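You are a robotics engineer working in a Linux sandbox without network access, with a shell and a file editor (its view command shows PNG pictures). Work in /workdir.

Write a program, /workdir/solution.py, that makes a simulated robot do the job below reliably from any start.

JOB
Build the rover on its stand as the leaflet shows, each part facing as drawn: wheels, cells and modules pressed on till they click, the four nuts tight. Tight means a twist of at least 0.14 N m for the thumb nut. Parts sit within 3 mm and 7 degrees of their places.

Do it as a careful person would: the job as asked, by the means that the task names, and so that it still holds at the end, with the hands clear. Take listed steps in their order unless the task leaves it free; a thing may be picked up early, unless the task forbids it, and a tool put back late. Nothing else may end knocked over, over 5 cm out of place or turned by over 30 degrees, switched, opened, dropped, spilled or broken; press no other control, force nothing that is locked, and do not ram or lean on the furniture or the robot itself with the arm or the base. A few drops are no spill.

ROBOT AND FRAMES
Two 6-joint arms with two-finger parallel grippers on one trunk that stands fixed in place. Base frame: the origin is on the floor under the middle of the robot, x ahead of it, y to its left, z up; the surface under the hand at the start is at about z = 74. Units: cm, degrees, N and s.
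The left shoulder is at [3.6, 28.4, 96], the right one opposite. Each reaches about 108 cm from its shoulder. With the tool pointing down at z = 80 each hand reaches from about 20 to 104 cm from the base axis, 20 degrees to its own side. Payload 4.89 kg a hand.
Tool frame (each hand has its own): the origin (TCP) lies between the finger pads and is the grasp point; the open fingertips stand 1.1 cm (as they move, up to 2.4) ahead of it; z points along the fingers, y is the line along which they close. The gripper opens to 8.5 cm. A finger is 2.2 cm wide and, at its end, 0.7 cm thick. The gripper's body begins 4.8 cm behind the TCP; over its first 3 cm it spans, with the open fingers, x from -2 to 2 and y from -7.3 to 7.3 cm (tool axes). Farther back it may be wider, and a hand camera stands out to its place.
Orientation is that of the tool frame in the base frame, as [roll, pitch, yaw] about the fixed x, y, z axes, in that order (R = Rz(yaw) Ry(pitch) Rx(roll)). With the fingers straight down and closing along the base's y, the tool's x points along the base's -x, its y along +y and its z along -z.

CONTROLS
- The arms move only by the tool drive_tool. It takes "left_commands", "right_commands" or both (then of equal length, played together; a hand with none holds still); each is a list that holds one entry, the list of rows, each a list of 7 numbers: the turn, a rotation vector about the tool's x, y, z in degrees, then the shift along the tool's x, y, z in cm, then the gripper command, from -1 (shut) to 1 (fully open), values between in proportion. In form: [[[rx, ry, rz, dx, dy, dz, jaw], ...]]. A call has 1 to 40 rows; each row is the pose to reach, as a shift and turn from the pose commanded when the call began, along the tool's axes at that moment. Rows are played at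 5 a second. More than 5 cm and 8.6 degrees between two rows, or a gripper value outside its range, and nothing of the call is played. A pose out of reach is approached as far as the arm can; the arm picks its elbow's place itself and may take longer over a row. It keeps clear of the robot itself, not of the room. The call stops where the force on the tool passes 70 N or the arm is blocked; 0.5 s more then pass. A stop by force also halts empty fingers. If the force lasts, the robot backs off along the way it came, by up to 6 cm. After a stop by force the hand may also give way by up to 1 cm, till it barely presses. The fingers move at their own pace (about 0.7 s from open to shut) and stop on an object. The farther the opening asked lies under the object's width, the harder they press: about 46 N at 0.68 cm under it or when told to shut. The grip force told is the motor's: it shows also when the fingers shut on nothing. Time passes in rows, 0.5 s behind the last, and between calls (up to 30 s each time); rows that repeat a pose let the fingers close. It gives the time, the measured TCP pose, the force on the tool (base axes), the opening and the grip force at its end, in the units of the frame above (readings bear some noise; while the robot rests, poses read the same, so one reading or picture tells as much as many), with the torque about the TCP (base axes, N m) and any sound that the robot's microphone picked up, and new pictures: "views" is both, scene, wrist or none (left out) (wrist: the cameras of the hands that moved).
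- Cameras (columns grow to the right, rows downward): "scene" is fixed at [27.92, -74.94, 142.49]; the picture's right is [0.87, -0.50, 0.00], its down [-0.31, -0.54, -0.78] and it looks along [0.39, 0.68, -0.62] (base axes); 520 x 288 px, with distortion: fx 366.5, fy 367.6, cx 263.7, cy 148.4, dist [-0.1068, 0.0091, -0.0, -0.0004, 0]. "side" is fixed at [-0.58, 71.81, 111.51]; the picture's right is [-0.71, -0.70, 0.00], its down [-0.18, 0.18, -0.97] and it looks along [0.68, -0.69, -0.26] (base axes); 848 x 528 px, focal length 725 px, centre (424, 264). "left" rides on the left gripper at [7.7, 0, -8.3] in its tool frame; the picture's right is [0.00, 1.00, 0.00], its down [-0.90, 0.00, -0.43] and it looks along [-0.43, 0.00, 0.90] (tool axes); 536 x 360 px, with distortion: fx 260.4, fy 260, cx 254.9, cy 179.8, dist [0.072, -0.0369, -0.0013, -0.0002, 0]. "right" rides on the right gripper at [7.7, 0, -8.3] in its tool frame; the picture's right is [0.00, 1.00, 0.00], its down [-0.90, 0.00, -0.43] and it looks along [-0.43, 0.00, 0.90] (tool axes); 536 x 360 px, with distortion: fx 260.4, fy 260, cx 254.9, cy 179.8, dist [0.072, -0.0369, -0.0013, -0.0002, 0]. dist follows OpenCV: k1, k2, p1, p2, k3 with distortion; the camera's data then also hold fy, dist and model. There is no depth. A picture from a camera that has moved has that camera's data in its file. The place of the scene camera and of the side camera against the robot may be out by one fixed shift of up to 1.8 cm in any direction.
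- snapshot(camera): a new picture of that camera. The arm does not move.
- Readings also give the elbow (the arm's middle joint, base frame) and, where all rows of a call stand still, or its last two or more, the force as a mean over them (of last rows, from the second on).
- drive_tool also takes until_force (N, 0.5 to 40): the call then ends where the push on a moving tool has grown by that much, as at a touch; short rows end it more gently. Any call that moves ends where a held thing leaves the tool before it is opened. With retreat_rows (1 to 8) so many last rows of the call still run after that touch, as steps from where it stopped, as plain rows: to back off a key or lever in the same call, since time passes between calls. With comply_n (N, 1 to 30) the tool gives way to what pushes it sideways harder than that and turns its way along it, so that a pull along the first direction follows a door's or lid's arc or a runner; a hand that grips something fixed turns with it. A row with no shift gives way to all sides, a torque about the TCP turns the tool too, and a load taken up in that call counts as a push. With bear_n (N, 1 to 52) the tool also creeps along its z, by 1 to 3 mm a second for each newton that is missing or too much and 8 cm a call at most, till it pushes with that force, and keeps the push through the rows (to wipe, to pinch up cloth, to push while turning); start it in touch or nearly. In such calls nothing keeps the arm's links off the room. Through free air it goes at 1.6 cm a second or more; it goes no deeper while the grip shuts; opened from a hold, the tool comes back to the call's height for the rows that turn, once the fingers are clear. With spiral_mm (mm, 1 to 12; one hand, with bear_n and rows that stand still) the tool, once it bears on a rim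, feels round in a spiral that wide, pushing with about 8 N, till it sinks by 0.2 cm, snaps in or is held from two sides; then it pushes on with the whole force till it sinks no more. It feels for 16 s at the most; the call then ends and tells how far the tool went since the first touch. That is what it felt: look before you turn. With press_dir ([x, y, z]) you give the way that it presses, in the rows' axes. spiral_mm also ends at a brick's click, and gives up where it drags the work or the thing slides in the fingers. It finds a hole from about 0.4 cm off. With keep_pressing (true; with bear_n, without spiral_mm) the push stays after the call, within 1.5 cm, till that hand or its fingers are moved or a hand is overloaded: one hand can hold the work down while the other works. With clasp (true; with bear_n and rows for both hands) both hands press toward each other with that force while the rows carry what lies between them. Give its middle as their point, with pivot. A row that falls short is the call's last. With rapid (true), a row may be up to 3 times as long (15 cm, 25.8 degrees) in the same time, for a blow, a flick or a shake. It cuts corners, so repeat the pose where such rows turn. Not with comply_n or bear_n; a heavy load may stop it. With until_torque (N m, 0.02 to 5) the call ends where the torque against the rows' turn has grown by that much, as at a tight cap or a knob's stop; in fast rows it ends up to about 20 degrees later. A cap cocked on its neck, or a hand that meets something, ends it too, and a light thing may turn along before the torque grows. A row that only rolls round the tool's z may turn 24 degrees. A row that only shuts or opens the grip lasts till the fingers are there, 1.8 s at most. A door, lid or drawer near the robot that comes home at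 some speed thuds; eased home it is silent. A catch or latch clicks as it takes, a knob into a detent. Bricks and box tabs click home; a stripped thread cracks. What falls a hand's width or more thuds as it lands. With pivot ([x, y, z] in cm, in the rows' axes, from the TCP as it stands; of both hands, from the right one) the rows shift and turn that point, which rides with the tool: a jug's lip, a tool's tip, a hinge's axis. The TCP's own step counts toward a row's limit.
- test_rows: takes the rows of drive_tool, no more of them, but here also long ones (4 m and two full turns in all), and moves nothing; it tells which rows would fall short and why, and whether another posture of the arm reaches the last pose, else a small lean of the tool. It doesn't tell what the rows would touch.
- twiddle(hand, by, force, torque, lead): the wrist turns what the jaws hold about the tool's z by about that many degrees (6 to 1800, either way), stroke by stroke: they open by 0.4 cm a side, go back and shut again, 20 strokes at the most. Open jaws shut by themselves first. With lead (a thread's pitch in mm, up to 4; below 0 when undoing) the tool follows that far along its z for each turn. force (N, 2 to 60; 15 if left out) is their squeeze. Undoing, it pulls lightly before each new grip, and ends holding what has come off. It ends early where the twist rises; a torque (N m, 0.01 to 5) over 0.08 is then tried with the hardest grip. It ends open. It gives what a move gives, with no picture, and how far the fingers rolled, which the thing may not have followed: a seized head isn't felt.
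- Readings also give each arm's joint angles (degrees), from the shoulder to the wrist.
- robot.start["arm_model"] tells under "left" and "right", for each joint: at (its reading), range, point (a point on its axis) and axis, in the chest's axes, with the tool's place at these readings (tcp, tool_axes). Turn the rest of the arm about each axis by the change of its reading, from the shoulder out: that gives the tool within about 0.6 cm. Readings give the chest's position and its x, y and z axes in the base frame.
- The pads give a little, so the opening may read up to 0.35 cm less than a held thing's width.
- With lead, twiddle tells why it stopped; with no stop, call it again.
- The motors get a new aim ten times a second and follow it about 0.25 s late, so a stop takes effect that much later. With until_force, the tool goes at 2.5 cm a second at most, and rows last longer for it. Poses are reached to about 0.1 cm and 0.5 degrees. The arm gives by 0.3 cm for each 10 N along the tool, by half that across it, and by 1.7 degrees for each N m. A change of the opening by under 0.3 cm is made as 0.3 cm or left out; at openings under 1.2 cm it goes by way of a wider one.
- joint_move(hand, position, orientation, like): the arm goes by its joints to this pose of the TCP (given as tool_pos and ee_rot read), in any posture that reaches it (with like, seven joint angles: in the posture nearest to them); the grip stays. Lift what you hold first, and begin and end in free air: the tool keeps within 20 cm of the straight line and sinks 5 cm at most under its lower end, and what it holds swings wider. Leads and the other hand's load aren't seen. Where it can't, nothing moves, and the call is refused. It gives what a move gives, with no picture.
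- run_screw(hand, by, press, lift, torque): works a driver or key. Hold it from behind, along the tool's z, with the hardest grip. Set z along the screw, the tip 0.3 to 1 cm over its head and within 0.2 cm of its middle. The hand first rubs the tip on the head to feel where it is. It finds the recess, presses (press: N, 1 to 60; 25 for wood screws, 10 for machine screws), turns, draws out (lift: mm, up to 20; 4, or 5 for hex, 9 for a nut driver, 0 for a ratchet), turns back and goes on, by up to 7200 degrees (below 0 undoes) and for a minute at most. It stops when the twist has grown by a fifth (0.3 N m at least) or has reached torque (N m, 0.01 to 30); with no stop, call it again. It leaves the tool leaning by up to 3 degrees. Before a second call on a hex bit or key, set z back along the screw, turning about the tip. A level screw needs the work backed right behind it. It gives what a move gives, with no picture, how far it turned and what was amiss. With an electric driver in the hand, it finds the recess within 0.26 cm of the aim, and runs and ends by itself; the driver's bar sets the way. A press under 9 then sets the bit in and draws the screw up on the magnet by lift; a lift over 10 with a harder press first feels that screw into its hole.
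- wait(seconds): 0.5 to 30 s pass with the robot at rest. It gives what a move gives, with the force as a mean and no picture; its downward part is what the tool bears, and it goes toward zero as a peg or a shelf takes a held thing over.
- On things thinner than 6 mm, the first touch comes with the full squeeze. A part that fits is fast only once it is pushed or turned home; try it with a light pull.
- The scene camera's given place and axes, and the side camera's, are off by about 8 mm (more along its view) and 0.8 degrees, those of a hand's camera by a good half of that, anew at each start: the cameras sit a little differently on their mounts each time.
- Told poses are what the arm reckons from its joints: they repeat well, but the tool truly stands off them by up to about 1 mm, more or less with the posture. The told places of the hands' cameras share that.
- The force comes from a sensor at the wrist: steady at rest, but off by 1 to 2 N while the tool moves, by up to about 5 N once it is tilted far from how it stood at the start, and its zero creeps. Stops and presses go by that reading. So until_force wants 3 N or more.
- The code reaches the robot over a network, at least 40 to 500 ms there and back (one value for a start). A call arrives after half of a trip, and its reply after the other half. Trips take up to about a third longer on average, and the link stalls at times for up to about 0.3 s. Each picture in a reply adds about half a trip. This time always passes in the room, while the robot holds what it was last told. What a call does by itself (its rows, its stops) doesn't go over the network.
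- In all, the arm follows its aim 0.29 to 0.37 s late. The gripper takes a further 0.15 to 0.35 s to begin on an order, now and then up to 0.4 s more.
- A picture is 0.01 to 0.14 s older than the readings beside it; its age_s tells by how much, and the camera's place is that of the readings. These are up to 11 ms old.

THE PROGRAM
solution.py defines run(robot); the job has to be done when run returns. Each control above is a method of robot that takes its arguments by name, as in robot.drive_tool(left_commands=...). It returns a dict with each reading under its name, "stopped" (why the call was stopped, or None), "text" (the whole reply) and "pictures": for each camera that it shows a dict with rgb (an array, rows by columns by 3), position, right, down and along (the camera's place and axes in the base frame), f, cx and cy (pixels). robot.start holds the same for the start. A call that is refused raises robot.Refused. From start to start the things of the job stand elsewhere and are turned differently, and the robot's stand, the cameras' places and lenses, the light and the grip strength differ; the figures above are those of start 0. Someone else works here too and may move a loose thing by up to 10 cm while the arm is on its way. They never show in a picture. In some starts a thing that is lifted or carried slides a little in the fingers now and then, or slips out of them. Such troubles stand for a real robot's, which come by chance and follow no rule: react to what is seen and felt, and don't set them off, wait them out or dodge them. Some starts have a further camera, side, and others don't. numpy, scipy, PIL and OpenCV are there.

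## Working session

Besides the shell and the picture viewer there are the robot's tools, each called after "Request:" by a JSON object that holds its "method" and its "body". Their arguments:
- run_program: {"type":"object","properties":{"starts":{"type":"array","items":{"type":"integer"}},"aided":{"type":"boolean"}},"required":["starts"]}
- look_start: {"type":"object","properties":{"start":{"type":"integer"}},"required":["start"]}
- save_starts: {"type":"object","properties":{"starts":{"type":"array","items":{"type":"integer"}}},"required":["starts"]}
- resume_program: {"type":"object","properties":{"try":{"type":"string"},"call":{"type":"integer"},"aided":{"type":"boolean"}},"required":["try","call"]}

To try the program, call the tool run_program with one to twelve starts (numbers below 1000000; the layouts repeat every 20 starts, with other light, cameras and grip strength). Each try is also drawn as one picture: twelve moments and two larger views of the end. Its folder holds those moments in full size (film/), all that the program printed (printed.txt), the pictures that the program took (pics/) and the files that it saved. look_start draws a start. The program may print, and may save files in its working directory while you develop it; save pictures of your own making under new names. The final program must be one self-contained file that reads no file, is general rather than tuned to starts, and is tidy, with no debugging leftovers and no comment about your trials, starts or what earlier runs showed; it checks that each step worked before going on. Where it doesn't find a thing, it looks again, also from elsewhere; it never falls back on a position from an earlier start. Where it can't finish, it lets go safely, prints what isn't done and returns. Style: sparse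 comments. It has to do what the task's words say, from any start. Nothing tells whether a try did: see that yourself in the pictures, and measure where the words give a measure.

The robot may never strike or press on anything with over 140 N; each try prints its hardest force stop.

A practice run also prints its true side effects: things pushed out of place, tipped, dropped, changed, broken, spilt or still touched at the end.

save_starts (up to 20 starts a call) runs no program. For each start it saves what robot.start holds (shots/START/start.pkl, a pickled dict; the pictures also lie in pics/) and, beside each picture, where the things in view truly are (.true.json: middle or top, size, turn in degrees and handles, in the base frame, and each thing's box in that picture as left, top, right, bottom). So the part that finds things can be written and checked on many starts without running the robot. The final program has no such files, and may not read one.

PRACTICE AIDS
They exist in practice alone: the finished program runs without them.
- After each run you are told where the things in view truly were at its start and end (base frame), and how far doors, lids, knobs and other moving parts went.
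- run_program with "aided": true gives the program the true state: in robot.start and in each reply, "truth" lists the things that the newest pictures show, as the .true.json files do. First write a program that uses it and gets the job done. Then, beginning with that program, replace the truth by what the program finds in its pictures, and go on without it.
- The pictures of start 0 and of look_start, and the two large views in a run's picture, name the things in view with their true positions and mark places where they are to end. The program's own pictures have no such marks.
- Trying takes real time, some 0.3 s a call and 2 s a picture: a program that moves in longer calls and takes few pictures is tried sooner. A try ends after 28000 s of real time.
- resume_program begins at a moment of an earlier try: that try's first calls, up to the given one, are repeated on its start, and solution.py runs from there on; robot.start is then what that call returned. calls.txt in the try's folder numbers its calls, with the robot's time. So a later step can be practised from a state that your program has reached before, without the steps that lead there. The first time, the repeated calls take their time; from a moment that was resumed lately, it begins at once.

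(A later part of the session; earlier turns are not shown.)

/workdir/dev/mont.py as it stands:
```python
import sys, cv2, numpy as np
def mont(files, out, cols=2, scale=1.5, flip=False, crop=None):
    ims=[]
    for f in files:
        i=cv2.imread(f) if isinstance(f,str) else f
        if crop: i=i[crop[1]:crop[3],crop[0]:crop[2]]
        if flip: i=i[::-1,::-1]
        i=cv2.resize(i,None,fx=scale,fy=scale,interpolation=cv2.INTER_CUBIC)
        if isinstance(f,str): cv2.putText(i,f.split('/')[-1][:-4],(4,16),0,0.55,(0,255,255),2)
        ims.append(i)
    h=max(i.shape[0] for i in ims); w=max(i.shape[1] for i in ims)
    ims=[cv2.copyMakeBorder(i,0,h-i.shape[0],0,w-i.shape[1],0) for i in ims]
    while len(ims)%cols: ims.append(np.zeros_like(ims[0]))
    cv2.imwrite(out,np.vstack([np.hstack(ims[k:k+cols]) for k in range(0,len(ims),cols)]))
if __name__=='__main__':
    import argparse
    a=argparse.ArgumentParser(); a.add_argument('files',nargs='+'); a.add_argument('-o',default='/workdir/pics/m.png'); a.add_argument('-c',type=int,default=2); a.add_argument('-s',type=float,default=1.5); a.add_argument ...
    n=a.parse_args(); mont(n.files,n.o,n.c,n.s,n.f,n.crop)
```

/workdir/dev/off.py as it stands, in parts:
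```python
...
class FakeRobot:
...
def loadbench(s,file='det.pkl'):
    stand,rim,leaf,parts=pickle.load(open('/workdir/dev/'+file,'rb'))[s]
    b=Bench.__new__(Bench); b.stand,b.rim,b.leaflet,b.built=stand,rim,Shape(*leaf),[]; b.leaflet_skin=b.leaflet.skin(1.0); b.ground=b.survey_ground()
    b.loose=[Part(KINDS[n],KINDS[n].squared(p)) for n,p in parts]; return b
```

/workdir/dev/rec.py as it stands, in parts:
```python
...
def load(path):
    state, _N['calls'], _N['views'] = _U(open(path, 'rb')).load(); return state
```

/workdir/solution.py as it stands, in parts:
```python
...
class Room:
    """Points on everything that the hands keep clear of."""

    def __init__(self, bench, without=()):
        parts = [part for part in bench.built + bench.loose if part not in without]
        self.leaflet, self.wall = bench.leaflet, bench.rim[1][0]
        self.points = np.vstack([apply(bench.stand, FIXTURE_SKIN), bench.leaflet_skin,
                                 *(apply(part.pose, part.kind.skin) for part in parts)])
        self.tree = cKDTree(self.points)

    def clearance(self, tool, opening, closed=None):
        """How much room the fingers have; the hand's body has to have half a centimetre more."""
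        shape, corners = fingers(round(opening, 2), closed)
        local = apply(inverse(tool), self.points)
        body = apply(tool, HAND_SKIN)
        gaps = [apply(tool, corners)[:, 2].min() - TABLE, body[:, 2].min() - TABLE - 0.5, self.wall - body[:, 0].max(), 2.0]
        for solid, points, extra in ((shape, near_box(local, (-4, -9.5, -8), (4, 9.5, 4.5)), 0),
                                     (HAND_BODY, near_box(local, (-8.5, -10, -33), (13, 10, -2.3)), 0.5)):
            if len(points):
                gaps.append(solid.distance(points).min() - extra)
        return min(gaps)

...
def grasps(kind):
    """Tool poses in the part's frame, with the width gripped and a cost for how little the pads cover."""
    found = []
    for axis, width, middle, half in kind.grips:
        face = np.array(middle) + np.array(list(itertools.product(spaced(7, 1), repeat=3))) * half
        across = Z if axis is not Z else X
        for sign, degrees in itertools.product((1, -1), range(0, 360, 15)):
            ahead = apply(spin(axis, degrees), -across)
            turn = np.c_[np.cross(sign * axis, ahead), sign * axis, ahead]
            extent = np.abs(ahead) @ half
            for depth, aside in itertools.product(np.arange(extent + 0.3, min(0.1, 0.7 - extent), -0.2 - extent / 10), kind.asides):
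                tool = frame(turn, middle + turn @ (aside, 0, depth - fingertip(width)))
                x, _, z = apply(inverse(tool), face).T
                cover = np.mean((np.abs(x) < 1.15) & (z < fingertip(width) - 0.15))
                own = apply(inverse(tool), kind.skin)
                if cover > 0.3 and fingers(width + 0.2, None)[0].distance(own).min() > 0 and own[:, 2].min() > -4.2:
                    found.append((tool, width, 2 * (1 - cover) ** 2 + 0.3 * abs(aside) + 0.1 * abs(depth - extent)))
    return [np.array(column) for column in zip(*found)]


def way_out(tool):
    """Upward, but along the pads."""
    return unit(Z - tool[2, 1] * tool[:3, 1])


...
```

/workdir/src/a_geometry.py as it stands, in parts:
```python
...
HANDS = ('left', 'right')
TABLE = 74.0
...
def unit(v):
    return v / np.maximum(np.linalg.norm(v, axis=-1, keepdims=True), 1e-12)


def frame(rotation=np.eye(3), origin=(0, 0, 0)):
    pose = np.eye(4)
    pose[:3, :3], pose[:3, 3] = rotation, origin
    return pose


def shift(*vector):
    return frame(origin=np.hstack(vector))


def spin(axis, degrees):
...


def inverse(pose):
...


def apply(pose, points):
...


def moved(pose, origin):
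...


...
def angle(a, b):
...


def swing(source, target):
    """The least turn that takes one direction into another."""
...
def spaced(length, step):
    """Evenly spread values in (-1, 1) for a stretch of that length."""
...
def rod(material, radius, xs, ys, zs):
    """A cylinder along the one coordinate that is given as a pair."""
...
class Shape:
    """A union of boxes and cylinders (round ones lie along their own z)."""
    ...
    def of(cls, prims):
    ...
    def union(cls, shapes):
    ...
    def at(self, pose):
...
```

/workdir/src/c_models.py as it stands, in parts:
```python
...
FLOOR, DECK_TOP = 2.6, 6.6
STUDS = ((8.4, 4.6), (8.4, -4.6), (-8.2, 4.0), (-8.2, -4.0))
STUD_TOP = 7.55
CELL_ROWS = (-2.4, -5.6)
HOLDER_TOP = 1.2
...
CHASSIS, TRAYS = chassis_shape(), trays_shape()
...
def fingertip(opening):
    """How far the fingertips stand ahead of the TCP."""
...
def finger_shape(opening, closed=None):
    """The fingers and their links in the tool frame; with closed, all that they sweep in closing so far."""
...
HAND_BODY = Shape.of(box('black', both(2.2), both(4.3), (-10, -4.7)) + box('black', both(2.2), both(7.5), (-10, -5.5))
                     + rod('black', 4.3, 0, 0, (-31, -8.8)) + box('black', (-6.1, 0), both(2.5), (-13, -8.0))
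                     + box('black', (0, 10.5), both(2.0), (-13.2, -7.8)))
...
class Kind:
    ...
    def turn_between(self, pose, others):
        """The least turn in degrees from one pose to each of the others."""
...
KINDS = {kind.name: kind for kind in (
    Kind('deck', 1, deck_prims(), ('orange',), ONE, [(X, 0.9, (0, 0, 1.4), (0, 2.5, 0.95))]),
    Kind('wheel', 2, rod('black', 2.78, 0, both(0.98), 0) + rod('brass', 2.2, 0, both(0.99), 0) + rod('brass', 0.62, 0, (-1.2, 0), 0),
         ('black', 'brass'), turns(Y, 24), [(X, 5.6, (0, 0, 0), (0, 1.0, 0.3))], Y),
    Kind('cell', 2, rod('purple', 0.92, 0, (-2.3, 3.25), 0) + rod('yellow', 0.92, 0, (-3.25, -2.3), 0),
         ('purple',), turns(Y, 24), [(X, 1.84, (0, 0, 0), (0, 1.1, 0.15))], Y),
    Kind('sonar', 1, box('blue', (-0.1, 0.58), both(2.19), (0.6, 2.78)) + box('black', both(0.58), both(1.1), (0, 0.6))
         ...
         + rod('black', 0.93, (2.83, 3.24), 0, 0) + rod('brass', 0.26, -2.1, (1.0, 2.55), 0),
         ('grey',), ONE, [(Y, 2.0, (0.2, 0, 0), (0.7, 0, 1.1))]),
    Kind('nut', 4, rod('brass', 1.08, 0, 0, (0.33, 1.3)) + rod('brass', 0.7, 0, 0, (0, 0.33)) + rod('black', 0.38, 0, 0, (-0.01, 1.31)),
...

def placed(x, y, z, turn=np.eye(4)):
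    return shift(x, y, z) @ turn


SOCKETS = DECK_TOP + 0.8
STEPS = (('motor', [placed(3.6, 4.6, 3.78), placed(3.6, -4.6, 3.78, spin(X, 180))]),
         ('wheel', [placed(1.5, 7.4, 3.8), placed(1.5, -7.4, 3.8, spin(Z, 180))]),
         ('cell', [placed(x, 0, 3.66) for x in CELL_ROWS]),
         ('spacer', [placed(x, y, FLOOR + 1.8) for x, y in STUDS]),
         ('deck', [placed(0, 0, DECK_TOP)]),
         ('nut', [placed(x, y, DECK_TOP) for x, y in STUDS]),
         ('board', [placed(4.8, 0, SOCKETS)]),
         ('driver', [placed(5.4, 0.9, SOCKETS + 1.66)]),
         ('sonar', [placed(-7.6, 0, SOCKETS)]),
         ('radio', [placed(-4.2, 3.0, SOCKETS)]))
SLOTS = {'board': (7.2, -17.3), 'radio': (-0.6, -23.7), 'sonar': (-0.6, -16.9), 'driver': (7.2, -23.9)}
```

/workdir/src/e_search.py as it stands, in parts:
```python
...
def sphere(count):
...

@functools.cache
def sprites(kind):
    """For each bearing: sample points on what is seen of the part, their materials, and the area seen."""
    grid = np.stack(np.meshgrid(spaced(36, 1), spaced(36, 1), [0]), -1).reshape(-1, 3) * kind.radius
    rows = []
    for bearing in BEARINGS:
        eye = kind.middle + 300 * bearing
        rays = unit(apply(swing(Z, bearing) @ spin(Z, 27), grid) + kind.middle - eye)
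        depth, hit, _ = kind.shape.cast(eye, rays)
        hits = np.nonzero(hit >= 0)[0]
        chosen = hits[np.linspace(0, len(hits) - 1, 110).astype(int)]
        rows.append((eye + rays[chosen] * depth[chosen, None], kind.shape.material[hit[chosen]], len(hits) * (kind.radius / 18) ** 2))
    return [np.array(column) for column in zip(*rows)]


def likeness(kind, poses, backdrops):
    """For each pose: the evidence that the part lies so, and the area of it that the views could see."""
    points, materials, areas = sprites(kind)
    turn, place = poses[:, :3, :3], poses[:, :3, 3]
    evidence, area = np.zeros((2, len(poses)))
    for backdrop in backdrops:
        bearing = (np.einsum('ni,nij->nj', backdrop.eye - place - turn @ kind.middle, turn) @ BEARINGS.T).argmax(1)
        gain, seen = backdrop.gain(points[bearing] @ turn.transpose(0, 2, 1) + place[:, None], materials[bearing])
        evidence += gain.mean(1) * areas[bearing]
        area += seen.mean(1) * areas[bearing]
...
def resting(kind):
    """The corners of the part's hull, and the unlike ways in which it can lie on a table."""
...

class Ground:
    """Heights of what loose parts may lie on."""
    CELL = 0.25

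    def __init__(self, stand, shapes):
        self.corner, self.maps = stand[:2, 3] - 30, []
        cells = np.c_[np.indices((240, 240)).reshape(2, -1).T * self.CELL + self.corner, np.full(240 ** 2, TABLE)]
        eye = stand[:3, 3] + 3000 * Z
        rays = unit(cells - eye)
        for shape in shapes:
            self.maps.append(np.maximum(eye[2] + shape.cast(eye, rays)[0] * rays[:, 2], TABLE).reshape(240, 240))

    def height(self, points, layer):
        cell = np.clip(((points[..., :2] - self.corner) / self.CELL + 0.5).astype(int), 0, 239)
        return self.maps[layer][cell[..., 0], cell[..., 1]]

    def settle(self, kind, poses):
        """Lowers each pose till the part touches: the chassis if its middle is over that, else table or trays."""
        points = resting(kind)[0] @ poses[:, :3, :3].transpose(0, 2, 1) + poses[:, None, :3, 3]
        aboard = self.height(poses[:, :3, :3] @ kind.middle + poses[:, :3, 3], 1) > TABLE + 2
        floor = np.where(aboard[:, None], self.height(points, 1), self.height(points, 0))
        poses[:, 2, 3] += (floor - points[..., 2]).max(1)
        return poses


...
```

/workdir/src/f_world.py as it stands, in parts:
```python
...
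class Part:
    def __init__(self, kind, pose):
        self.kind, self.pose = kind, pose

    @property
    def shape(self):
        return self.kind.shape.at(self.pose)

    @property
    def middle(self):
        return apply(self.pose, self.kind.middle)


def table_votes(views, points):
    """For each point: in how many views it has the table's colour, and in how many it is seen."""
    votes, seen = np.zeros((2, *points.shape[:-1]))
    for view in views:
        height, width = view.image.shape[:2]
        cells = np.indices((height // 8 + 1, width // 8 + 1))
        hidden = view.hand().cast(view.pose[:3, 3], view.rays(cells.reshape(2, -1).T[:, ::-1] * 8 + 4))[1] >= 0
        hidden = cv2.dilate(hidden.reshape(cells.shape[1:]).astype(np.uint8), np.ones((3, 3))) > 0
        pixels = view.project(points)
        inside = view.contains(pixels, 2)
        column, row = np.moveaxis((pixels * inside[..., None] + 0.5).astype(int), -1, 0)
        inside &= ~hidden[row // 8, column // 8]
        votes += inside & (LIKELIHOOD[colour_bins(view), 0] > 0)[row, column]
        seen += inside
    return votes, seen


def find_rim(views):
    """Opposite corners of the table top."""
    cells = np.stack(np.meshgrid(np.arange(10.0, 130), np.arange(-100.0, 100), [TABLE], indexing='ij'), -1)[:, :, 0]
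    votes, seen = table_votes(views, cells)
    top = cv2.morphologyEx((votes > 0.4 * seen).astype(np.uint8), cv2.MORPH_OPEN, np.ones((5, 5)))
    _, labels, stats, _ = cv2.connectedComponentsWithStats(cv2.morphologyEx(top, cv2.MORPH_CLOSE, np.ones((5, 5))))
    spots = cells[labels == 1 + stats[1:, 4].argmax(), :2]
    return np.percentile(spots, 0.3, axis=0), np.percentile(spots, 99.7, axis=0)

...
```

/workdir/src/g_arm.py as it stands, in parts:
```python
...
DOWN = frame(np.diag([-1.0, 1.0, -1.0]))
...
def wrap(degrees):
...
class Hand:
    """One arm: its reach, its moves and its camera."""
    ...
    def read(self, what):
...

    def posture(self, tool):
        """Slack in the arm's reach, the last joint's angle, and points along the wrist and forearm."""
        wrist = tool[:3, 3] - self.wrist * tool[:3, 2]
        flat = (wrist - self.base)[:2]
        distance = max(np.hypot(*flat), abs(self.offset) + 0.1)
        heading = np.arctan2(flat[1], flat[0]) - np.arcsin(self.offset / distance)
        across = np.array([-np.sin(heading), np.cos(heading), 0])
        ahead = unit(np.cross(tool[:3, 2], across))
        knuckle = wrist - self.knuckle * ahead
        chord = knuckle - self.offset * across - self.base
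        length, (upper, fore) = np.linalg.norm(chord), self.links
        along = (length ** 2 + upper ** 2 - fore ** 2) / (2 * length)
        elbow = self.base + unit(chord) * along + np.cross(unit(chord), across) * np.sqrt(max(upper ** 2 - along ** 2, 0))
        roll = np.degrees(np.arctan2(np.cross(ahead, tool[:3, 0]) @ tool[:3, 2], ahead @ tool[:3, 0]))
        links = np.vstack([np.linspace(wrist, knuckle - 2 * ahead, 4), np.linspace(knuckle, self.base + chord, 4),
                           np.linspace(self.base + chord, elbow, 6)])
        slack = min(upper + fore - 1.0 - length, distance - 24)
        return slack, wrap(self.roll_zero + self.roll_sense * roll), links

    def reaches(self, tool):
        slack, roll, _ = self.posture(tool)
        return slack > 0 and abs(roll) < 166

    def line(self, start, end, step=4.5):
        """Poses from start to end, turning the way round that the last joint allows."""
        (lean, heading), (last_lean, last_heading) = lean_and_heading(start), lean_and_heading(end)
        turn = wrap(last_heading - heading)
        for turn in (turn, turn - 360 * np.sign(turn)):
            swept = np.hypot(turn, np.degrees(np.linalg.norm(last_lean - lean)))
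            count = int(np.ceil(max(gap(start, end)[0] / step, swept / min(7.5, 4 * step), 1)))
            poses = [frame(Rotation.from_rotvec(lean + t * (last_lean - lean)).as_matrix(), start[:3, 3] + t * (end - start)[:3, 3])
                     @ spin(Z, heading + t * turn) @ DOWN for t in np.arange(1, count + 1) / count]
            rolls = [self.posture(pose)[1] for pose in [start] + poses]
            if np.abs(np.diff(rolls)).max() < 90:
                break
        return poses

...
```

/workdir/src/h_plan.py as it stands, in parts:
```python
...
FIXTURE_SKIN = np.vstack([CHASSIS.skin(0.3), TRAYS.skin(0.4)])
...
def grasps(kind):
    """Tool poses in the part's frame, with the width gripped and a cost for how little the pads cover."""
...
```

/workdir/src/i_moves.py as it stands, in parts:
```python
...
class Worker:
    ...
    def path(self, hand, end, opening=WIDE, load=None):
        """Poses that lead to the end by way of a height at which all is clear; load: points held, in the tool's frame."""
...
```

View /workdir/pics/m.png

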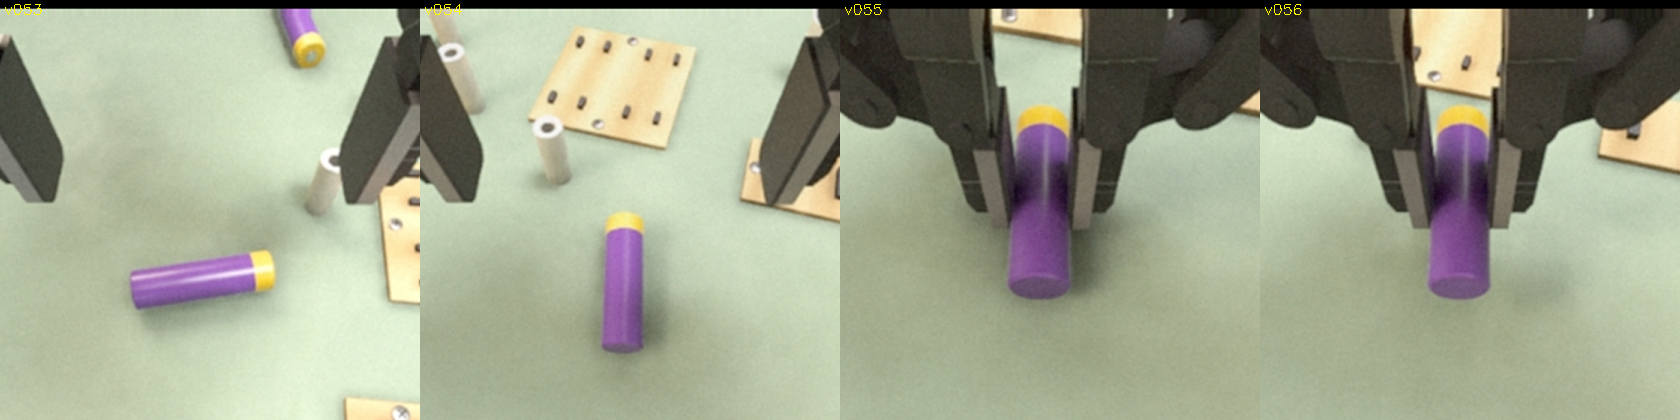

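```bash
cd /workdir && python3 - <<'E'
s=open('src/g_arm.py').read()
old=s[s.index("    def posture(self, tool):"):s.index("    def line(self")]
new='''    def posture(self, tool):
        """For one tool pose or many: slack in the reach, the last joint's angle, and points along the wrist and forearm."""
        wrist = tool[..., :3, 3] - self.wrist * tool[..., :3, 2]
        flat = (wrist - self.base)[..., :2]
        distance = np.maximum(np.linalg.norm(flat, axis=-1), abs(self.offset) + 0.1)
        heading = np.arctan2(flat[..., 1], flat[..., 0]) - np.arcsin(self.offset / distance)
        across = np.stack([-np.sin(heading), np.cos(heading), 0 * heading], -1)
        ahead = unit(np.cross(tool[..., :3, 2], across))
        knuckle = wrist - self.knuckle * ahead
        chord = knuckle - self.offset * across - self.base
        length, (upper, fore) = np.linalg.norm(chord, axis=-1, keepdims=True), self.links
        along = (length ** 2 + upper ** 2 - fore ** 2) / (2 * length)
        elbow = self.base + unit(chord) * along + np.cross(unit(chord), across) * np.sqrt(np.maximum(upper ** 2 - along ** 2, 0))
        roll = np.degrees(np.arctan2((ahead * -tool[..., :3, 1]).sum(-1), (ahead * tool[..., :3, 0]).sum(-1)))
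        links = np.concatenate([np.linspace(wrist, knuckle - 2 * ahead, 3), np.linspace(knuckle, self.base + chord, 3),
                                np.linspace(self.base + chord, elbow, 5)])
        slack = np.minimum(upper + fore - 1.0 - length[..., 0], distance - 24)
        return slack, wrap(self.roll_zero + self.roll_sense * roll), links

    def reaches(self, tool):
        slack, roll, _ = self.posture(tool)
        return (slack > 0) & (np.abs(roll) < 166)

'''
open('/tmp/old_posture.py','w').write(old)
s=s.replace(old,new)
s=s.replace("rolls = [self.posture(pose)[1] for pose in [start] + poses]\n            if np.abs(np.diff(rolls)).max() < 90:","if np.abs(np.diff(self.posture(np.array([start] + poses))[1])).max() < 90:")
open('src/g_arm.py','w').write(s)
E
cd dev && cat > /tmp/t.py <<'E'
import sys; sys.path.insert(0,'/workdir/dev')
from off import *
import textwrap
exec(textwrap.dedent(open('/tmp/old_posture.py').read()))
h=Hand(FakeRobot(13),'left')
for i in range(3):
    T=shift(60,10,80)@spin(np.random.randn(3),50)@DOWN
    print(h.posture(T)[:2],posture(h,T)[:2],h.posture(np.array([T,T]))[1],h.posture(np.array([T,T]))[2].shape)
print({k.name:(len(grasps(k)[0]),len(k.same)) for k in KINDS.values()}); print(len(FIXTURE_SKIN))
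for k in KINDS.values():
    print(k.name,[(r[2,:3].round(2).tolist()) for r in resting(k)[1]])
gt=pickle.load(open('gt.pkl','rb'))
for s in gt: print(s,[(n,p[2,:3].round(2).tolist()) for n,p in gt[s][3] if n in('motor','driver','radio','sonar','board')])
E
OMP_NUM_THREADS=1 python3 /tmp/t.py
```

```text
(np.float64(30.31167190684618), np.float64(54.39490714767203)) (np.float64(30.31167190684618), np.float64(54.39490714767203)) [54.395 54.395] (11, 2, 3)
(np.float64(6.868779758775631), np.float64(28.497103162948378)) (np.float64(6.868779758775631), np.float64(28.497103162948378)) [28.497 28.497] (11, 2, 3)
(np.float64(33.235416717946336), np.float64(-1.4761695601689553)) (np.float64(33.235416717946336), np.float64(-1.4761695601689553)) [-1.476 -1.476] (11, 2, 3)
{'deck': (56, 1), 'wheel': (232, 24), 'cell': (224, 24), 'sonar': (688, 1), 'radio': (756, 4), 'board': (488, 1), 'motor': (652, 1), 'nut': (140, 24), 'spacer': (252, 48), 'driver': (1348, 2)}
20975
deck [[0.0, 0.0, 1.0], [0.0, 0.0, -1.0], [0.2, 0.0, -0.98], [-0.25, 0.0, -0.97], [0.0, -1.0, 0.0], [0.0, 1.0, 0.0], [1.0, 0.0, 0.0], [-1.0, 0.0, 0.0]]
wheel [[0.0, -1.0, 0.0], [0.0, 1.0, 0.0], [0.09, 0.0, -1.0]]
cell [[1.0, 0.0, 0.0], [-0.0, 1.0, 0.0], [-0.0, -1.0, 0.0]]
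sonar [[-1.0, 0.0, 0.0], [1.0, 0.0, 0.0], [0.85, 0.0, 0.52], [0.25, 0.0, -0.97], [0.0, 0.0, -1.0], [-0.0, -0.65, 0.76], [-0.0, 0.65, 0.76], [0.0, 0.0, 1.0], [0.25, -0.97, -0.0], [0.26, 0.97, 0.0], [-0.0, -1.0, 0.0], [-0.0, 1.0, 0.0], [0.51, -0.77, -0.37], [0.46, 0.85, -0.26]]
radio [[1.0, 0.0, 0.0], [-0.66, 0.66, -0.36], [-0.0, 0.0, 1.0], [0.0, 0.0, -1.0]]
board [[0.12, 0.0, -0.99], [-0.0, 0.0, 1.0], [-0.38, 0.0, 0.92], [0.38, 0.0, 0.92], [-0.99, 0.0, 0.15], [0.99, -0.0, 0.15], [0.99, 0.0, -0.13], [-0.0, -0.99, 0.15], [0.0, 0.99, 0.15]]
motor [[0.0, 1.0, 0.0], [-0.0, 0.0, 1.0], [0.0, 0.0, -1.0], [-0.23, -0.77, 0.6], [-0.23, -0.77, -0.6], [-0.24, 0.69, -0.69], [-0.24, 0.69, 0.69], [-0.3, -0.95, 0.0], [1.0, 0.0, 0.0], [0.86, -0.52, 0.0], [-1.0, 0.0, 0.0]]
nut [[-0.0, 0.0, 1.0], [0.0, 0.0, -1.0], [0.32, 0.56, 0.76], [0.0, 1.0, 0.0]]
spacer [[1.0, 0.0, 0.0], [0.0, 0.0, 1.0]]
driver [[0.98, 0.0, -0.21], [1.0, 0.0, 0.0], [-0.99, 0.0, 0.16], [0.0, 0.0, -1.0], [-0.71, 0.0, 0.7], [-0.0, 0.88, -0.48], [0.0, 0.0, 1.0], [0.0, 0.99, 0.16], [-0.0, -1.0, 0.0], [-0.0, -0.81, 0.59]]
0 [('motor', [-0.0, -0.06, 1.0]), ('motor', [0.01, 0.02, -1.0]), ('board', [0.0, 0.0, 1.0]), ('sonar', [1.0, -0.01, -0.01]), ('radio', [1.0, -0.05, 0.01]), ('driver', [-0.99, -0.02, 0.16])]
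1 [('motor', [-0.05, -0.94, 0.33]), ('motor', [0.01, 0.01, -1.0]), ('board', [-0.01, -0.01, 1.0]), ('sonar', [1.0, 0.0, -0.01]), ('radio', [1.0, 0.01, -0.0]), ('driver', [0.99, 0.02, 0.14])]
2 [('motor', [0.01, 0.0, 1.0]), ('motor', [0.01, 0.03, -1.0]), ('board', [-0.0, 0.0, 1.0]), ('sonar', [1.0, -0.01, -0.0]), ('radio', [1.0, 0.03, 0.0]), ('driver', [-0.99, 0.02, 0.17])]
3 [('motor', [-0.17, -0.87, 0.46]), ('motor', [-0.0, 0.04, -1.0]), ('board', [-0.0, 0.0, 1.0]), ('sonar', [1.0, 0.0, -0.01]), ('radio', [1.0, -0.01, 0.0]), ('driver', [-0.99, 0.02, 0.17])]
7 [('motor', [-0.01, -0.06, 1.0]), ('motor', [-0.14, -0.84, -0.53]), ('board', [-0.36, -0.0, 0.93]), ('sonar', [1.0, 0.01, -0.01]), ('radio', [1.0, 0.03, 0.01]), ('driver', [-0.98, -0.03, 0.17])]
9 [('motor', [0.01, -0.01, -1.0]), ('motor', [0.0, 0.01, -1.0]), ('board', [-0.35, -0.02, 0.94]), ('sonar', [1.0, 0.01, -0.01]), ('radio', [1.0, 0.02, -0.0]), ('driver', [-0.98, -0.02, 0.17])]
12 [('motor', [0.0, -0.0, 1.0]), ('motor', [0.01, -0.01, 1.0]), ('board', [-0.01, 0.01, 1.0]), ('sonar', [1.0, -0.0, -0.03]), ('radio', [1.0, 0.05, 0.02]), ('driver', [-0.98, 0.01, 0.19])]
13 [('motor', [0.01, 0.01, 1.0]), ('motor', [0.0, 0.02, -1.0]), ('board', [0.1, 0.12, 0.99]), ('sonar', [1.0, -0.01, -0.01]), ('radio', [1.0, 0.01, 0.02]), ('driver', [-0.99, -0.01, 0.15])]
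16 [('motor', [-0.0, -0.06, 1.0]), ('motor', [0.0, 0.01, -1.0]), ('board', [-0.32, -0.08, 0.95]), ('sonar', [1.0, 0.01, -0.0]), ('radio', [1.0, 0.04, 0.02]), ('driver', [-0.99, -0.02, 0.16])]
19 [('motor', [-0.0, -0.06, 1.0]), ('motor', [-0.0, -0.01, 1.0]), ('board', [-0.0, -0.0, 1.0]), ('sonar', [1.0, 0.0, -0.01]), ('radio', [1.0, 0.03, 0.01]), ('driver', [-0.98, -0.0, 0.18])]
```

```bash
cd /workdir && cat > src/h_plan.py <<'E'


# ---------------------------------------------------------------- planning

FIXTURE_SKIN = np.vstack([CHASSIS.skin(0.3), TRAYS.skin(0.4)])
FIXTURE_SKIN = FIXTURE_SKIN[FIXTURE_SKIN[:, 2] > 0.1]
HAND_SKIN = HAND_BODY.skin(2.5)
PLAY = 0.45
REGRIP = 1.5


def near_box(points, low, high):
    for k in (2, 0, 1):
        points = points[(points[:, k] > low[k]) & (points[:, k] < high[k])]
    return points


@functools.cache
def fingers(opening, closed):
    shape = finger_shape(opening, closed)
    return shape, shape.points(np.arange(len(shape)).repeat(8), np.tile(list(itertools.product((-1, 1), repeat=3)), (len(shape), 1)))


class Room:
    """Points on everything that the hands keep clear of."""

    def __init__(self, bench, without=()):
        parts = [part for part in bench.built + bench.loose if part not in without]
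        self.leaflet, self.wall = bench.leaflet, bench.rim[1][0]
        self.points = np.vstack([apply(bench.stand, FIXTURE_SKIN), bench.leaflet_skin, *(part.skin for part in parts)])

    @functools.cached_property
    def tree(self):
        return cKDTree(self.points)

    def clearance(self, tool, opening, closed=None):
        """How much room the fingers have; the hand's body has to have half a centimetre more."""
        shape, corners = fingers(round(opening, 2), closed)
        local = apply(inverse(tool), self.points)
        body = apply(tool, HAND_SKIN)
        gaps = [apply(tool, corners)[:, 2].min() - TABLE, body[:, 2].min() - TABLE - 0.5, self.wall - body[:, 0].max(), 2.0]
        for solid, points, extra in ((shape, near_box(local, (-3.5, -9.5, -8), (3.5, 9.5, 4.2)), 0),
                                     (HAND_BODY, near_box(local, (-8.5, -10, -33), (13, 10, -2.3)), 0.5)):
            if len(points):
                gaps.append(solid.distance(points).min() - extra)
        return min(gaps)

    def admits(self, hand, tool):
        """Whether the arm reaches the pose, or each of many, with its links clear."""
        slack, roll, links = hand.posture(tool)
        leaflet = self.leaflet.distance(links.reshape(-1, 3)).reshape(links.shape[:-1])
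        clear = (links[..., 2] > TABLE + 11) & (links[..., 0] < self.wall - 4) & (leaflet > 7)
        return (slack > 0) & (np.abs(roll) < 162) & clear.all(0)

    def room_for(self, points):
        return min(self.tree.query(points, distance_upper_bound=5)[0].min(), 5)


@functools.cache
def grasps(kind):
    """Tool poses in the part's frame, with the width gripped and a cost for how little the pads cover."""
    found = []
    for axis, width, middle, half in kind.grips:
        face = np.array(middle) + np.array(list(itertools.product(spaced(7, 1), repeat=3))) * half
        across = Z if axis is not Z else X
        for sign, degrees in itertools.product((1, -1), range(0, 360, 15)):
            ahead = apply(spin(axis, degrees), -across)
            turn = np.c_[np.cross(sign * axis, ahead), sign * axis, ahead]
            extent = np.abs(ahead) @ half
            for depth, aside in itertools.product(np.arange(extent + 0.3, min(0.1, 0.7 - extent), -0.2 - extent / 10), kind.asides):
                tool = frame(turn, middle + turn @ (aside, 0, depth - fingertip(width)))
                x, _, z = apply(inverse(tool), face).T
                cover = np.mean((np.abs(x) < 1.15) & (z < fingertip(width) - 0.15))
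                own = apply(inverse(tool), kind.skin)
                if cover > 0.3 and fingers(width + 0.2, None)[0].distance(own).min() > 0 and own[:, 2].min() > -4.2:
                    found.append((tool, width, 2 * (1 - cover) ** 2 + 0.3 * abs(aside) + 0.1 * abs(depth - extent)))
    return [np.array(column) for column in zip(*found)]


def way_out(tool):
    """Upward, but along the pads."""
    return unit(Z - tool[2, 1] * tool[:3, 1])


class Stop:
    """A place where a part lies or is to lie, with a cost for each hand, turn of the part and grasp.

    A cost is a lower bound until the grasp's clearance has been checked.
    """

    def __init__(self, place, room, hands):
        self.place, self.kind, self.room, self.hands = place, place.kind, room, hands
        poses, self.widths, _ = grasps(self.kind)
        self.tools = place.pose @ np.array(self.kind.same)[:, None] @ poses
        tilt = np.degrees(np.arccos(np.clip(-self.tools[..., 2, 2], -1, 1)))
        sideways = np.degrees(np.arcsin(np.abs(self.tools[..., 2, 1]).clip(0, 1)))
        usable = (tilt < place.most_tilt) & (sideways < 33)
        for width in np.unique(self.widths):
            chosen = usable & (self.widths == width)
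            corners = np.vstack([fingers(round(width + PLAY, 2), width)[1], HAND_SKIN[::3]])
            usable[chosen] = (self.tools[chosen][:, 2, :3] @ corners.T).min(1) + self.tools[chosen][:, 2, 3] > TABLE + 0.08
        tools, leaning = self.tools[usable], (tilt / 100 + (tilt / 60) ** 2 + sideways / 25)[usable]
        self.costs = np.full((len(hands), *usable.shape), np.inf)
        for costs, hand in zip(self.costs, hands):
            slack, roll, _ = hand.posture(tools)
            reached = room.admits(hand, tools) & hand.reaches(shift(0, 0, 9) @ tools)
            costs[usable] = np.where(reached, leaning + (roll / 200) ** 2 + np.maximum(0, 1 - slack / 6), np.inf)
        self.bounds, self.checked = self.costs.min(1), np.zeros(usable.shape, bool)

    def gap(self, tool, width, room):
        """The least clearance on the way in and out, beyond what is needed."""
        ways = [way_out(tool) * rise for rise in (0, 1.5, 4)] + [self.place.out * (self.place.depth + 0.6)] * (self.place.depth > 0)
        least = 2.0
        for way in ways:
            if least > 0:
                least = min(least, room.clearance(shift(way) @ tool, width + PLAY, width) - self.place.least_gap)
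        return least

    def check(self, hand, grasp):
        """The tool's pose for the grasp if its cost stands; else None, with the cost brought up to date."""
        same = self.costs[hand, :, grasp].argmin()
        if self.checked[same, grasp]:
            return self.tools[same, grasp]
        gap = self.gap(self.tools[same, grasp], self.widths[grasp], self.room)
        self.costs[:, same, grasp] += 4 * max(0, 0.27 - gap) if gap > 0 else np.inf
        self.checked[same, grasp] = True
        self.bounds[:, grasp] = self.costs[:, :, grasp].min(1)
        if self.checked.sum() > 1200:
            self.costs[:, ~self.checked] = np.inf
            self.bounds = self.costs.min(1)
        return None


class Hop:
    """One carry of a part: from stop to stop, with the hand, the tool's poses at both ends and the width gripped."""

    def __init__(self, cost=np.inf, source=None, target=None, hand=None, start=None, end=None, width=None):
        self.cost, self.source, self.target, self.hand, self.start, self.end, self.width = cost, source, target, hand, start, end, width


def cheapest(hops):
    return min(hops, key=lambda hop: hop.cost, default=Hop())


def hop_bounds(source, target):
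    return grasps(source.kind)[2] + source.bounds + target.bounds


def best_hop(source, target, limit=np.inf):
    while True:
        bounds = hop_bounds(source, target)
        hand, grasp = np.unravel_index(bounds.argmin(), bounds.shape)
        if bounds[hand, grasp] >= limit:
            return Hop()
        end = target.check(hand, grasp)
        start = None if end is None else source.check(hand, grasp)
        if start is not None:
            return Hop(bounds[hand, grasp], source, target, source.hands[hand], start, end, source.widths[grasp])


def hop_to_any(source, layovers, target=None):
    """The best hop to one of the layovers, counting the hop from there to the target."""
    def bound(layover):
        return hop_bounds(source, layover).min() + layover.place.cost + (hop_bounds(layover, target).min() + REGRIP if target else 0)

    best = Hop()
    for layover in sorted(layovers, key=bound)[:30]:
        if bound(layover) < best.cost - 0.2:
            onward = layover.place.cost + (best_hop(layover, target, best.cost).cost + REGRIP if target else 0)
            hop = best_hop(source, layover, best.cost - onward) if onward < best.cost else Hop()
            hop.cost += onward
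            best = cheapest([best, hop])
    return best


def free_spots(bench, part, room):
    """A few open places on the table, each with a cost."""
    grid = apply(bench.stand, list(itertools.product(np.arange(-17, 15, 1.5), np.arange(-44, 45, 1.5), [0])))
    wheels = [seat.skin for seat in seats(bench) if seat.kind.name == 'wheel']
    space = cKDTree(np.vstack([room.points, *wheels])[::3, :2]).query(grid[:, :2])[0]
    space = np.minimum(space, np.minimum(grid[:, :2] - bench.rim[0], bench.rim[1] - grid[:, :2]).min(1)) - part.kind.radius
    costs = np.where(space > 1.2, 0.15 * np.maximum(0, 6 - space) + 0.01 * np.linalg.norm(grid - part.middle, axis=1), np.inf)
    spots = []
    while len(spots) < 4 and costs.min() < np.inf:
        spots.append((grid[costs.argmin()], costs.min()))
        costs[np.linalg.norm(grid - spots[-1][0], axis=1) < 18] = np.inf
    return spots


def layovers(bench, part, room, hands):
    """Stops where the part can be set down for a new grip: on the table, or in its slot of the holder."""
    kind, places = part.kind, []
    for (spot, cost), rest, yaw in itertools.product(free_spots(bench, part, room), steady(kind), range(0, 360, 45)):
        pose = spin(Z, yaw) @ rest
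        if not any(gap(place.pose, shift(spot))[0] < 8 and kind.turn_between(pose, place.pose) < 10 for place in places):
            pose = bench.ground.settle(kind, moved(pose, spot - apply(pose, kind.middle))[None])[0]
            places.append(Place(kind, pose, cost=cost))
    for yaw in (0, 180) if kind.name in SLOTS else ():
        slot = Place(kind, bench.stand @ placed(*SLOTS[kind.name], HOLDER_TOP, spin(Z, yaw)), PLUG, cost=0.5)
        if not slot.blockers(bench, part):
            places.append(slot)
    return [Stop(place, room, hands) for place in places if gap(place.pose, part.pose)[0] > 1 or kind.turn_between(place.pose, part.pose) > 30]


def route(bench, part, seat, hands, without=()):
    """The first hop of the best way for the part to its seat, or out of the way if there is no seat."""
    room = Room(bench, [part, *without])
    source = Stop(Place(part.kind, part.pose), room, hands)
    if seat is None:
        return hop_to_any(source, [stop for stop in layovers(bench, part, room, hands) if gap(stop.place.pose, part.pose)[0] > 6])
    target = Stop(seat, room, hands)
    hop = best_hop(source, target)
    if hop.cost < 3.6 or best_hop(source, source).cost + best_hop(target, target).cost == np.inf:
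        return hop
    stops = layovers(bench, part, room, hands)
    hop = cheapest([hop, hop_to_any(source, stops, target)])
    for _ in range(4 if hop.cost == np.inf else 0):
        last = hop_to_any(target, stops)
        if last.cost < np.inf:
            onward = hop_to_any(source, stops, last.target)
            onward.cost += last.cost + REGRIP
            hop = cheapest([hop, onward])
            stops = [stop for stop in stops if angle(stop.place.pose[2, :3], last.target.place.pose[2, :3]) > 20]
    return hop


def plan(bench, parts, seat, hands, patience=2):
    """The next hop toward getting one of the parts into the seat; it may be one that clears the way."""
    blockers = [other for other in seat.blockers(bench) if other not in parts[:1] or len(parts) > 1] if seat else []
    if any(other in parts for other in blockers):
        parts = [next(other for other in blockers if other in parts)]
        blockers.remove(parts[0])
    for part in parts if not blockers else ():
        hop = route(bench, part, seat, hands)
        if hop.cost < np.inf:
            return part, hop
    for part in parts if not blockers else ():
        hop = route(bench, part, seat, hands, bench.loose)
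        for other in bench.loose if hop.cost < np.inf else ():
            alone = Room(bench, [rest for rest in bench.loose if rest is not other])
            if other is not part and min(hop.source.gap(hop.start, hop.width, alone), hop.target.gap(hop.end, hop.width, alone)) <= 0:
                blockers.append(other)
    return plan(bench, blockers, None, hands, patience - 1) if blockers and patience else (None, Hop())
E
python3 - <<'E'
s=open('/workdir/src/c_models.py').read()
old=s[s.index("\n\n\ndef placed"):]
new='''

def placed(x, y, z, turn=np.eye(4)):
    return shift(x, y, z) @ turn


# For each step: the part, how deep it goes in, what makes it fast, what it sits on, and its places.
SOCKETS, PLUG = DECK_TOP + 0.8, 0.7
STEPS = (('motor', 2.0, None, None, [placed(3.6, 4.6, 3.76), placed(3.6, -4.6, 3.76, spin(X, 180))]),
         ('wheel', 0.95, 'click', None, [placed(1.5, 7.35, 3.76), placed(1.5, -7.35, 3.76, spin(Z, 180))]),
         ('cell', 1.6, 'click', None, [placed(x, 0, 3.64) for x in CELL_ROWS]),
         ('spacer', STUD_TOP - FLOOR, None, None, [placed(x, y, FLOOR + 1.8) for x, y in STUDS]),
         ('deck', STUD_TOP - DECK_TOP + 0.4, None, None, [placed(0, 0, DECK_TOP)]),
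         ('nut', STUD_TOP - DECK_TOP, 'thread', None, [placed(x, y, DECK_TOP) for x, y in STUDS]),
         ('board', PLUG, 'click', 'deck', [placed(4.8, 0, 0.8)]),
         ('driver', 0.6, 'click', 'board', [placed(0.6, 0.9, 1.66)]),
         ('sonar', PLUG, 'click', 'deck', [placed(-7.6, 0, 0.8)]),
         ('radio', PLUG, 'click', 'deck', [placed(-4.2, 3.0, 0.8)]))
SLOTS = {'board': (7.2, -17.3), 'radio': (-0.6, -23.7), 'sonar': (-0.6, -16.9), 'driver': (7.2, -23.9)}
'''
s=s.replace(old,new).replace("SOCKETS, PLUG = DECK_TOP + 0.8, 0.7","PLUG = 0.7")
s=s.replace("rod('purple', 0.92, 0, (-2.3, 3.25), 0) + rod('yellow', 0.92,","rod('purple', 0.9, 0, (-2.3, 3.25), 0) + rod('yellow', 0.9,").replace("[(X, 1.84, (0, 0, 0), (0, 1.1, 0.15))]","[(X, 1.8, (0, 0, 0), (0, 1.1, 0.45))]")
s=s.replace("[(X, 5.6, (0, 0, 0), (0, 1.0, 0.3))]","[(X, 5.6, (0, 0, 0), (0, 1.0, 0.9))]")
s=s.replace("[(Y, 2.0, (0.2, 0, 0), (0.7, 0, 1.1))]","[(Y, 2.0, (0.2, 0, 0), (0.7, 0, 1.1)), (X, 6.5, (0, 0, 0), (0, 0.8, 0.8))]")
open('/workdir/src/c_models.py','w').write(s)
s=open('/workdir/src/f_world.py').read()
s=s.replace('''    @property
    def middle(self):
        return apply(self.pose, self.kind.middle)
''','''    @property
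    def skin(self):
        return apply(self.pose, self.kind.skin)

    @property
    def middle(self):
        return apply(self.pose, self.kind.middle)


class Place(Part):
    """Where a part is to be put: it goes in by the depth, and is made fast by a click or a thread, or not at all."""

    def __init__(self, kind, pose, depth=0.0, fastening=None, host=None, cost=0.0):
        super().__init__(kind, pose)
        self.depth, self.fastening, self.host, self.cost = depth, fastening, host, cost
        self.out = pose[:3, 1] if depth and kind.name == 'wheel' else Z
        self.most_tilt = 3 if fastening == 'thread' else 63
        self.least_gap = -0.15 if depth and kind.name == 'cell' else 0.08

    def blockers(self, bench, but=None):
        """The loose parts that lie where this one has to pass."""
        swept = Shape.union([self.shape.at(shift(self.out * rise)) for rise in np.linspace(0, self.depth + 1, 4)])
        return [part for part in bench.loose if part is not but and np.linalg.norm(part.middle - self.middle) < 20
                and swept.distance(part.skin[::3]).min() < 0.35]


def seats(bench):
    """The leaflet's places in its order, each reckoned when its turn comes from the part that it sits on."""
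    for name, depth, fastening, on, poses in STEPS:
        for pose in poses:
            host = next((part for part in bench.built if part.kind.name == on), None)
            if host or not on:
                yield Place(KINDS[name], (host.pose if host else bench.stand) @ pose, depth, fastening, host)
''')
open('/workdir/src/f_world.py','w').write(s)
s=open('/workdir/src/e_search.py').read()
old=s[s.index("@functools.cache\ndef resting"):s.index("class Ground:")]
new='''@functools.cache
def resting(kind):
    """The corners of the part's hull, the unlike ways in which it can lie on a table, and how far each is from tipping."""
    hull = ConvexHull(kind.skin)
    ups, margins, weight = [], [], kind.middle
    faces = np.unique(np.round(hull.equations, 3), axis=0)
    for face in faces[np.argsort(-faces[:, :3] @ weight - faces[:, 3])]:
        support = kind.skin[kind.skin @ face[:3] + face[3] > -0.03]
        flat = apply(swing(face[:3], Z), support - weight)[:, :2]
        margin = -ConvexHull(flat, qhull_options='QJ').equations[:, 2].max()
        if margin > -0.12 and all(angle(apply(same, face[:3]), -up) > 9 for up in ups for same in kind.same):
            ups.append(-face[:3])
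            margins.append(margin / -(face[:3] @ weight + face[3]))
    corners = kind.skin[np.unique((kind.skin @ sphere(300).T).argmax(0))]
    return np.vstack([corners, kind.skin[::len(kind.skin) // 40]]), [swing(up, Z) for up in ups], margins


def steady(kind):
    """The ways in which a part may be set down."""
    _, rests, margins = resting(kind)
    return rests[:1] if kind.name == 'cell' else [rest for rest, margin in zip(rests, margins) if margin > 0.2 or rest is rests[0]]


'''
s=s.replace(old,new)
open('/workdir/src/e_search.py','w').write(s)
E
cd dev && cat > t11.py <<'E'
from off import *
t=time.time(); print({k.name:len(grasps(k)[0]) for k in KINDS.values()},time.time()-t)
if len(sys.argv)<2:
  for k in KINDS.values(): print(k.name,[(r[2,:3].round(2).tolist(),round(float(m),2)) for r,m in zip(*resting(k)[1:])])
def sim(b,H):
    line=[]
    for seat in seats(b):
        k=seat.kind; txt=[]; t=time.time()
        for n in range(7):
            parts=sorted((p for p in b.loose if p.kind is k),key=lambda p:route_guess(b,p,seat,H))
            p,h=plan(b,parts,seat,H)
            if p is None: txt.append('NONE'); b.loose.remove(parts[0]); break
            pl=h.target.place
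            txt.append('%s%s%.1f(%d/%d)%s'%('' if p.kind is k else '['+p.kind.name+']',h.hand.name[0],h.cost,angle(h.start[:3,2],-Z),angle(h.end[:3,2],-Z),'' if pl is seat else 'slot' if pl.depth else 'tab'))
            if pl is seat: b.loose.remove(p); break
            p.pose=pl.pose
        b.built.append(Part(k,seat.pose)); t=time.time()-t
        if len(txt)>1 or k.name in SLOTS or t>2 or 'NONE' in txt or h.cost>1.5: line.append(k.name+' '+'>'.join(txt)+(' %ds'%t if t>2 else ''))
    return ', '.join(line)
def route_guess(b,p,seat,H):
    room=Room(b,[p]); return best_hop(Stop(Place(p.kind,p.pose),room,H),Stop(seat,room,H)).cost
if __name__=='__main__':
  for s in map(int,sys.argv[1:]):
    b=loadbench(s,'gt.pkl'); R=FakeRobot(s); H=[Hand(R,n) for n in HANDS]; t=time.time()
    print(s,sim(b,H),round(time.time()-t,1),flush=True)
E
export OMP_NUM_THREADS=1; python3 t11.py; (timeout 500 python3 t11.py 0 1 2 3 7 | tail -n+2 &  timeout 500 python3 t11.py 9 12 13 16 19 | tail -n+2; wait)
```

```text
{'deck': 56, 'wheel': 280, 'cell': 252, 'sonar': 688, 'radio': 756, 'board': 488, 'motor': 1396, 'nut': 140, 'spacer': 252, 'driver': 1348} 1.886815071105957
deck [([0.0, 0.0, 1.0], 18.43), ([0.0, 0.0, -1.0], 0.14), ([0.2, 0.0, -0.98], 0.07), ([-0.25, 0.0, -0.97], 0.03), ([0.0, -1.0, 0.0], 0.02), ([0.0, 1.0, 0.0], 0.02), ([1.0, 0.0, 0.0], 0.01), ([-1.0, 0.0, 0.0], 0.01)]
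wheel [([0.0, -1.0, 0.0], 2.8), ([0.0, 1.0, 0.0], 0.51), ([0.09, 0.0, -1.0], 0.13)]
cell [([-0.82, 0.0, -0.58], 0.14), ([-0.0, 1.0, 0.0], 0.29), ([-0.0, -1.0, 0.0], 0.26)]
sonar [([-1.0, 0.0, 0.0], 1.91), ([1.0, 0.0, 0.0], 0.39), ([0.85, 0.0, 0.52], 0.22), ([0.25, 0.0, -0.97], 0.27), ([0.0, 0.0, -1.0], -0.01), ([-0.0, -0.65, 0.76], 0.03), ([-0.0, 0.65, 0.76], 0.03), ([0.0, 0.0, 1.0], 0.06), ([0.25, -0.97, -0.0], 0.06), ([0.26, 0.97, 0.0], 0.08), ([-0.0, -1.0, 0.0], -0.01), ([-0.0, 1.0, 0.0], -0.01), ([0.51, -0.77, -0.37], -0.03), ([0.46, 0.85, -0.26], 0.02)]
radio [([1.0, 0.0, 0.0], 0.49), ([-0.66, 0.66, -0.36], 0.0), ([-0.0, 0.0, 1.0], 0.22), ([0.0, 0.0, -1.0], 0.07)]
board [([0.12, 0.0, -0.99], 0.36), ([-0.0, 0.0, 1.0], 0.2), ([-0.38, 0.0, 0.92], 0.19), ([0.38, 0.0, 0.92], 0.19), ([-0.99, 0.0, 0.15], 0.18), ([0.99, -0.0, 0.15], 0.18), ([0.99, 0.0, -0.13], 0.07), ([-0.0, -0.99, 0.15], 0.11), ([0.0, 0.99, 0.15], 0.1)]
motor [([0.0, 1.0, 0.0], 0.93), ([-0.0, 0.0, 1.0], 0.8), ([0.0, 0.0, -1.0], 0.8), ([-0.23, -0.77, 0.6], -0.02), ([-0.23, -0.77, -0.6], -0.02), ([-0.24, 0.69, -0.69], -0.04), ([-0.24, 0.69, 0.69], -0.04), ([-0.3, -0.95, 0.0], 0.06), ([1.0, 0.0, 0.0], 0.28), ([0.86, -0.52, 0.0], 0.17), ([-1.0, 0.0, 0.0], 0.24)]
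nut [([-0.0, 0.0, 1.0], 1.05), ([0.0, 0.0, -1.0], 1.61), ([0.32, 0.56, 0.76], -0.12), ([0.0, 1.0, 0.0], 0.11)]
spacer [([1.0, 0.0, 0.0], 0.18), ([0.0, 0.0, 1.0], 0.38)]
driver [([0.98, 0.0, -0.21], 0.12), ([1.0, 0.0, 0.0], 0.09), ([-0.99, 0.0, 0.16], 0.25), ([0.0, 0.0, -1.0], 0.7), ([-0.71, 0.0, 0.7], 0.06), ([-0.0, 0.88, -0.48], 0.42), ([0.0, 0.0, 1.0], 0.18), ([0.0, 0.99, 0.16], 0.09), ([-0.0, -1.0, 0.0], 0.06), ([-0.0, -0.81, 0.59], 0.1)]
9 motor l9.9(45/45)tab>l5.3(44/45)tab>l0.8(0/0) 3s, board r0.9(20/0), driver r7.0(5/5)tab>r3.7(50/30) 2s, sonar l5.6(29/61)tab>l1.2(28/29), radio r3.4(45/45) 14.9
12 motor l10.6(45/44)tab>l5.1(60/30)tab>l0.8(0/0) 3s, wheel [board]l0.4(0/0)tab>l0.3(0/0), spacer l0.5(0/0) 2s, spacer l0.5(1/0) 2s, board l0.1(0/0), driver r6.6(11/9)tab>l3.8(35/45) 3s, sonar l3.6(1/31)tab>l1.2(28/29), radio l3.6(29/59) 19.3
13 spacer l0.5(1/0) 2s, board r1.1(9/0), driver r4.0(36/45), sonar l2.5(45/45), radio r4.1(59/29) 10.4
16 wheel [cell]l0.9(0/5)tab>l0.5(0/0), wheel [board]r1.4(5/14)tab>l0.5(0/0), spacer l0.5(1/0) 2s, board l0.2(0/0), driver r4.5(35/45), sonar r3.8(15/16)tab>l1.3(28/29), radio l6.1(2/0)tab>l3.3(44/45) 10.7
19 motor l10.2(45/44)tab>l5.5(45/45)tab>r0.8(0/0) 3s, wheel NONE, cell NONE, spacer l0.5(0/0) 2s, board l0.8(0/0), driver r3.4(49/29), sonar l3.7(0/31)tab>l1.2(28/29), radio r4.0(59/30) 13.5
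0 spacer l0.5(0/0) 2s, spacer l0.5(0/0) 2s, board l0.2(0/0), driver r4.4(50/29), sonar l3.0(45/45), radio r4.6(59/29) 10.8
1 motor l5.3(25/45)tab>l0.9(0/0), cell l2.3(15/0), spacer l0.5(0/0) 2s, board l0.2(0/0), driver NONE, sonar r3.3(15/16)tab>r1.2(28/29), radio l5.6(0/0)tab>l3.4(44/45) 13.0
2 wheel [spacer]r0.3(0/0)tab>r0.3(0/0), spacer l0.5(0/0) 2s, spacer r0.5(0/0) 2s, board l0.2(0/0), driver NONE, sonar l2.9(45/45), radio l3.7(29/59) 11.8
3 motor l5.7(19/45)tab>l0.8(0/0), wheel r1.6(0/14), spacer r0.5(0/0) 4s, spacer l0.6(3/0) 3s, spacer l0.2(0/0) 3s, spacer l0.9(0/0) 5s, board l0.4(0/0), driver l5.9(5/5)tab>l3.7(35/45) 2s, sonar l3.7(0/31)tab>l1.2(28/29), radio l3.3(44/45) 26.5
7 motor l4.6(28/29)tab>r0.8(0/0), wheel [spacer]l0.3(2/0)tab>l0.5(0/0), spacer l0.5(0/0) 2s, board r2.3(6/14), driver l6.4(5/5)tab>l3.7(50/30) 2s, sonar l8.7(44/45)tab>l2.5(44/45), radio r4.5(59/29) 13.8
```

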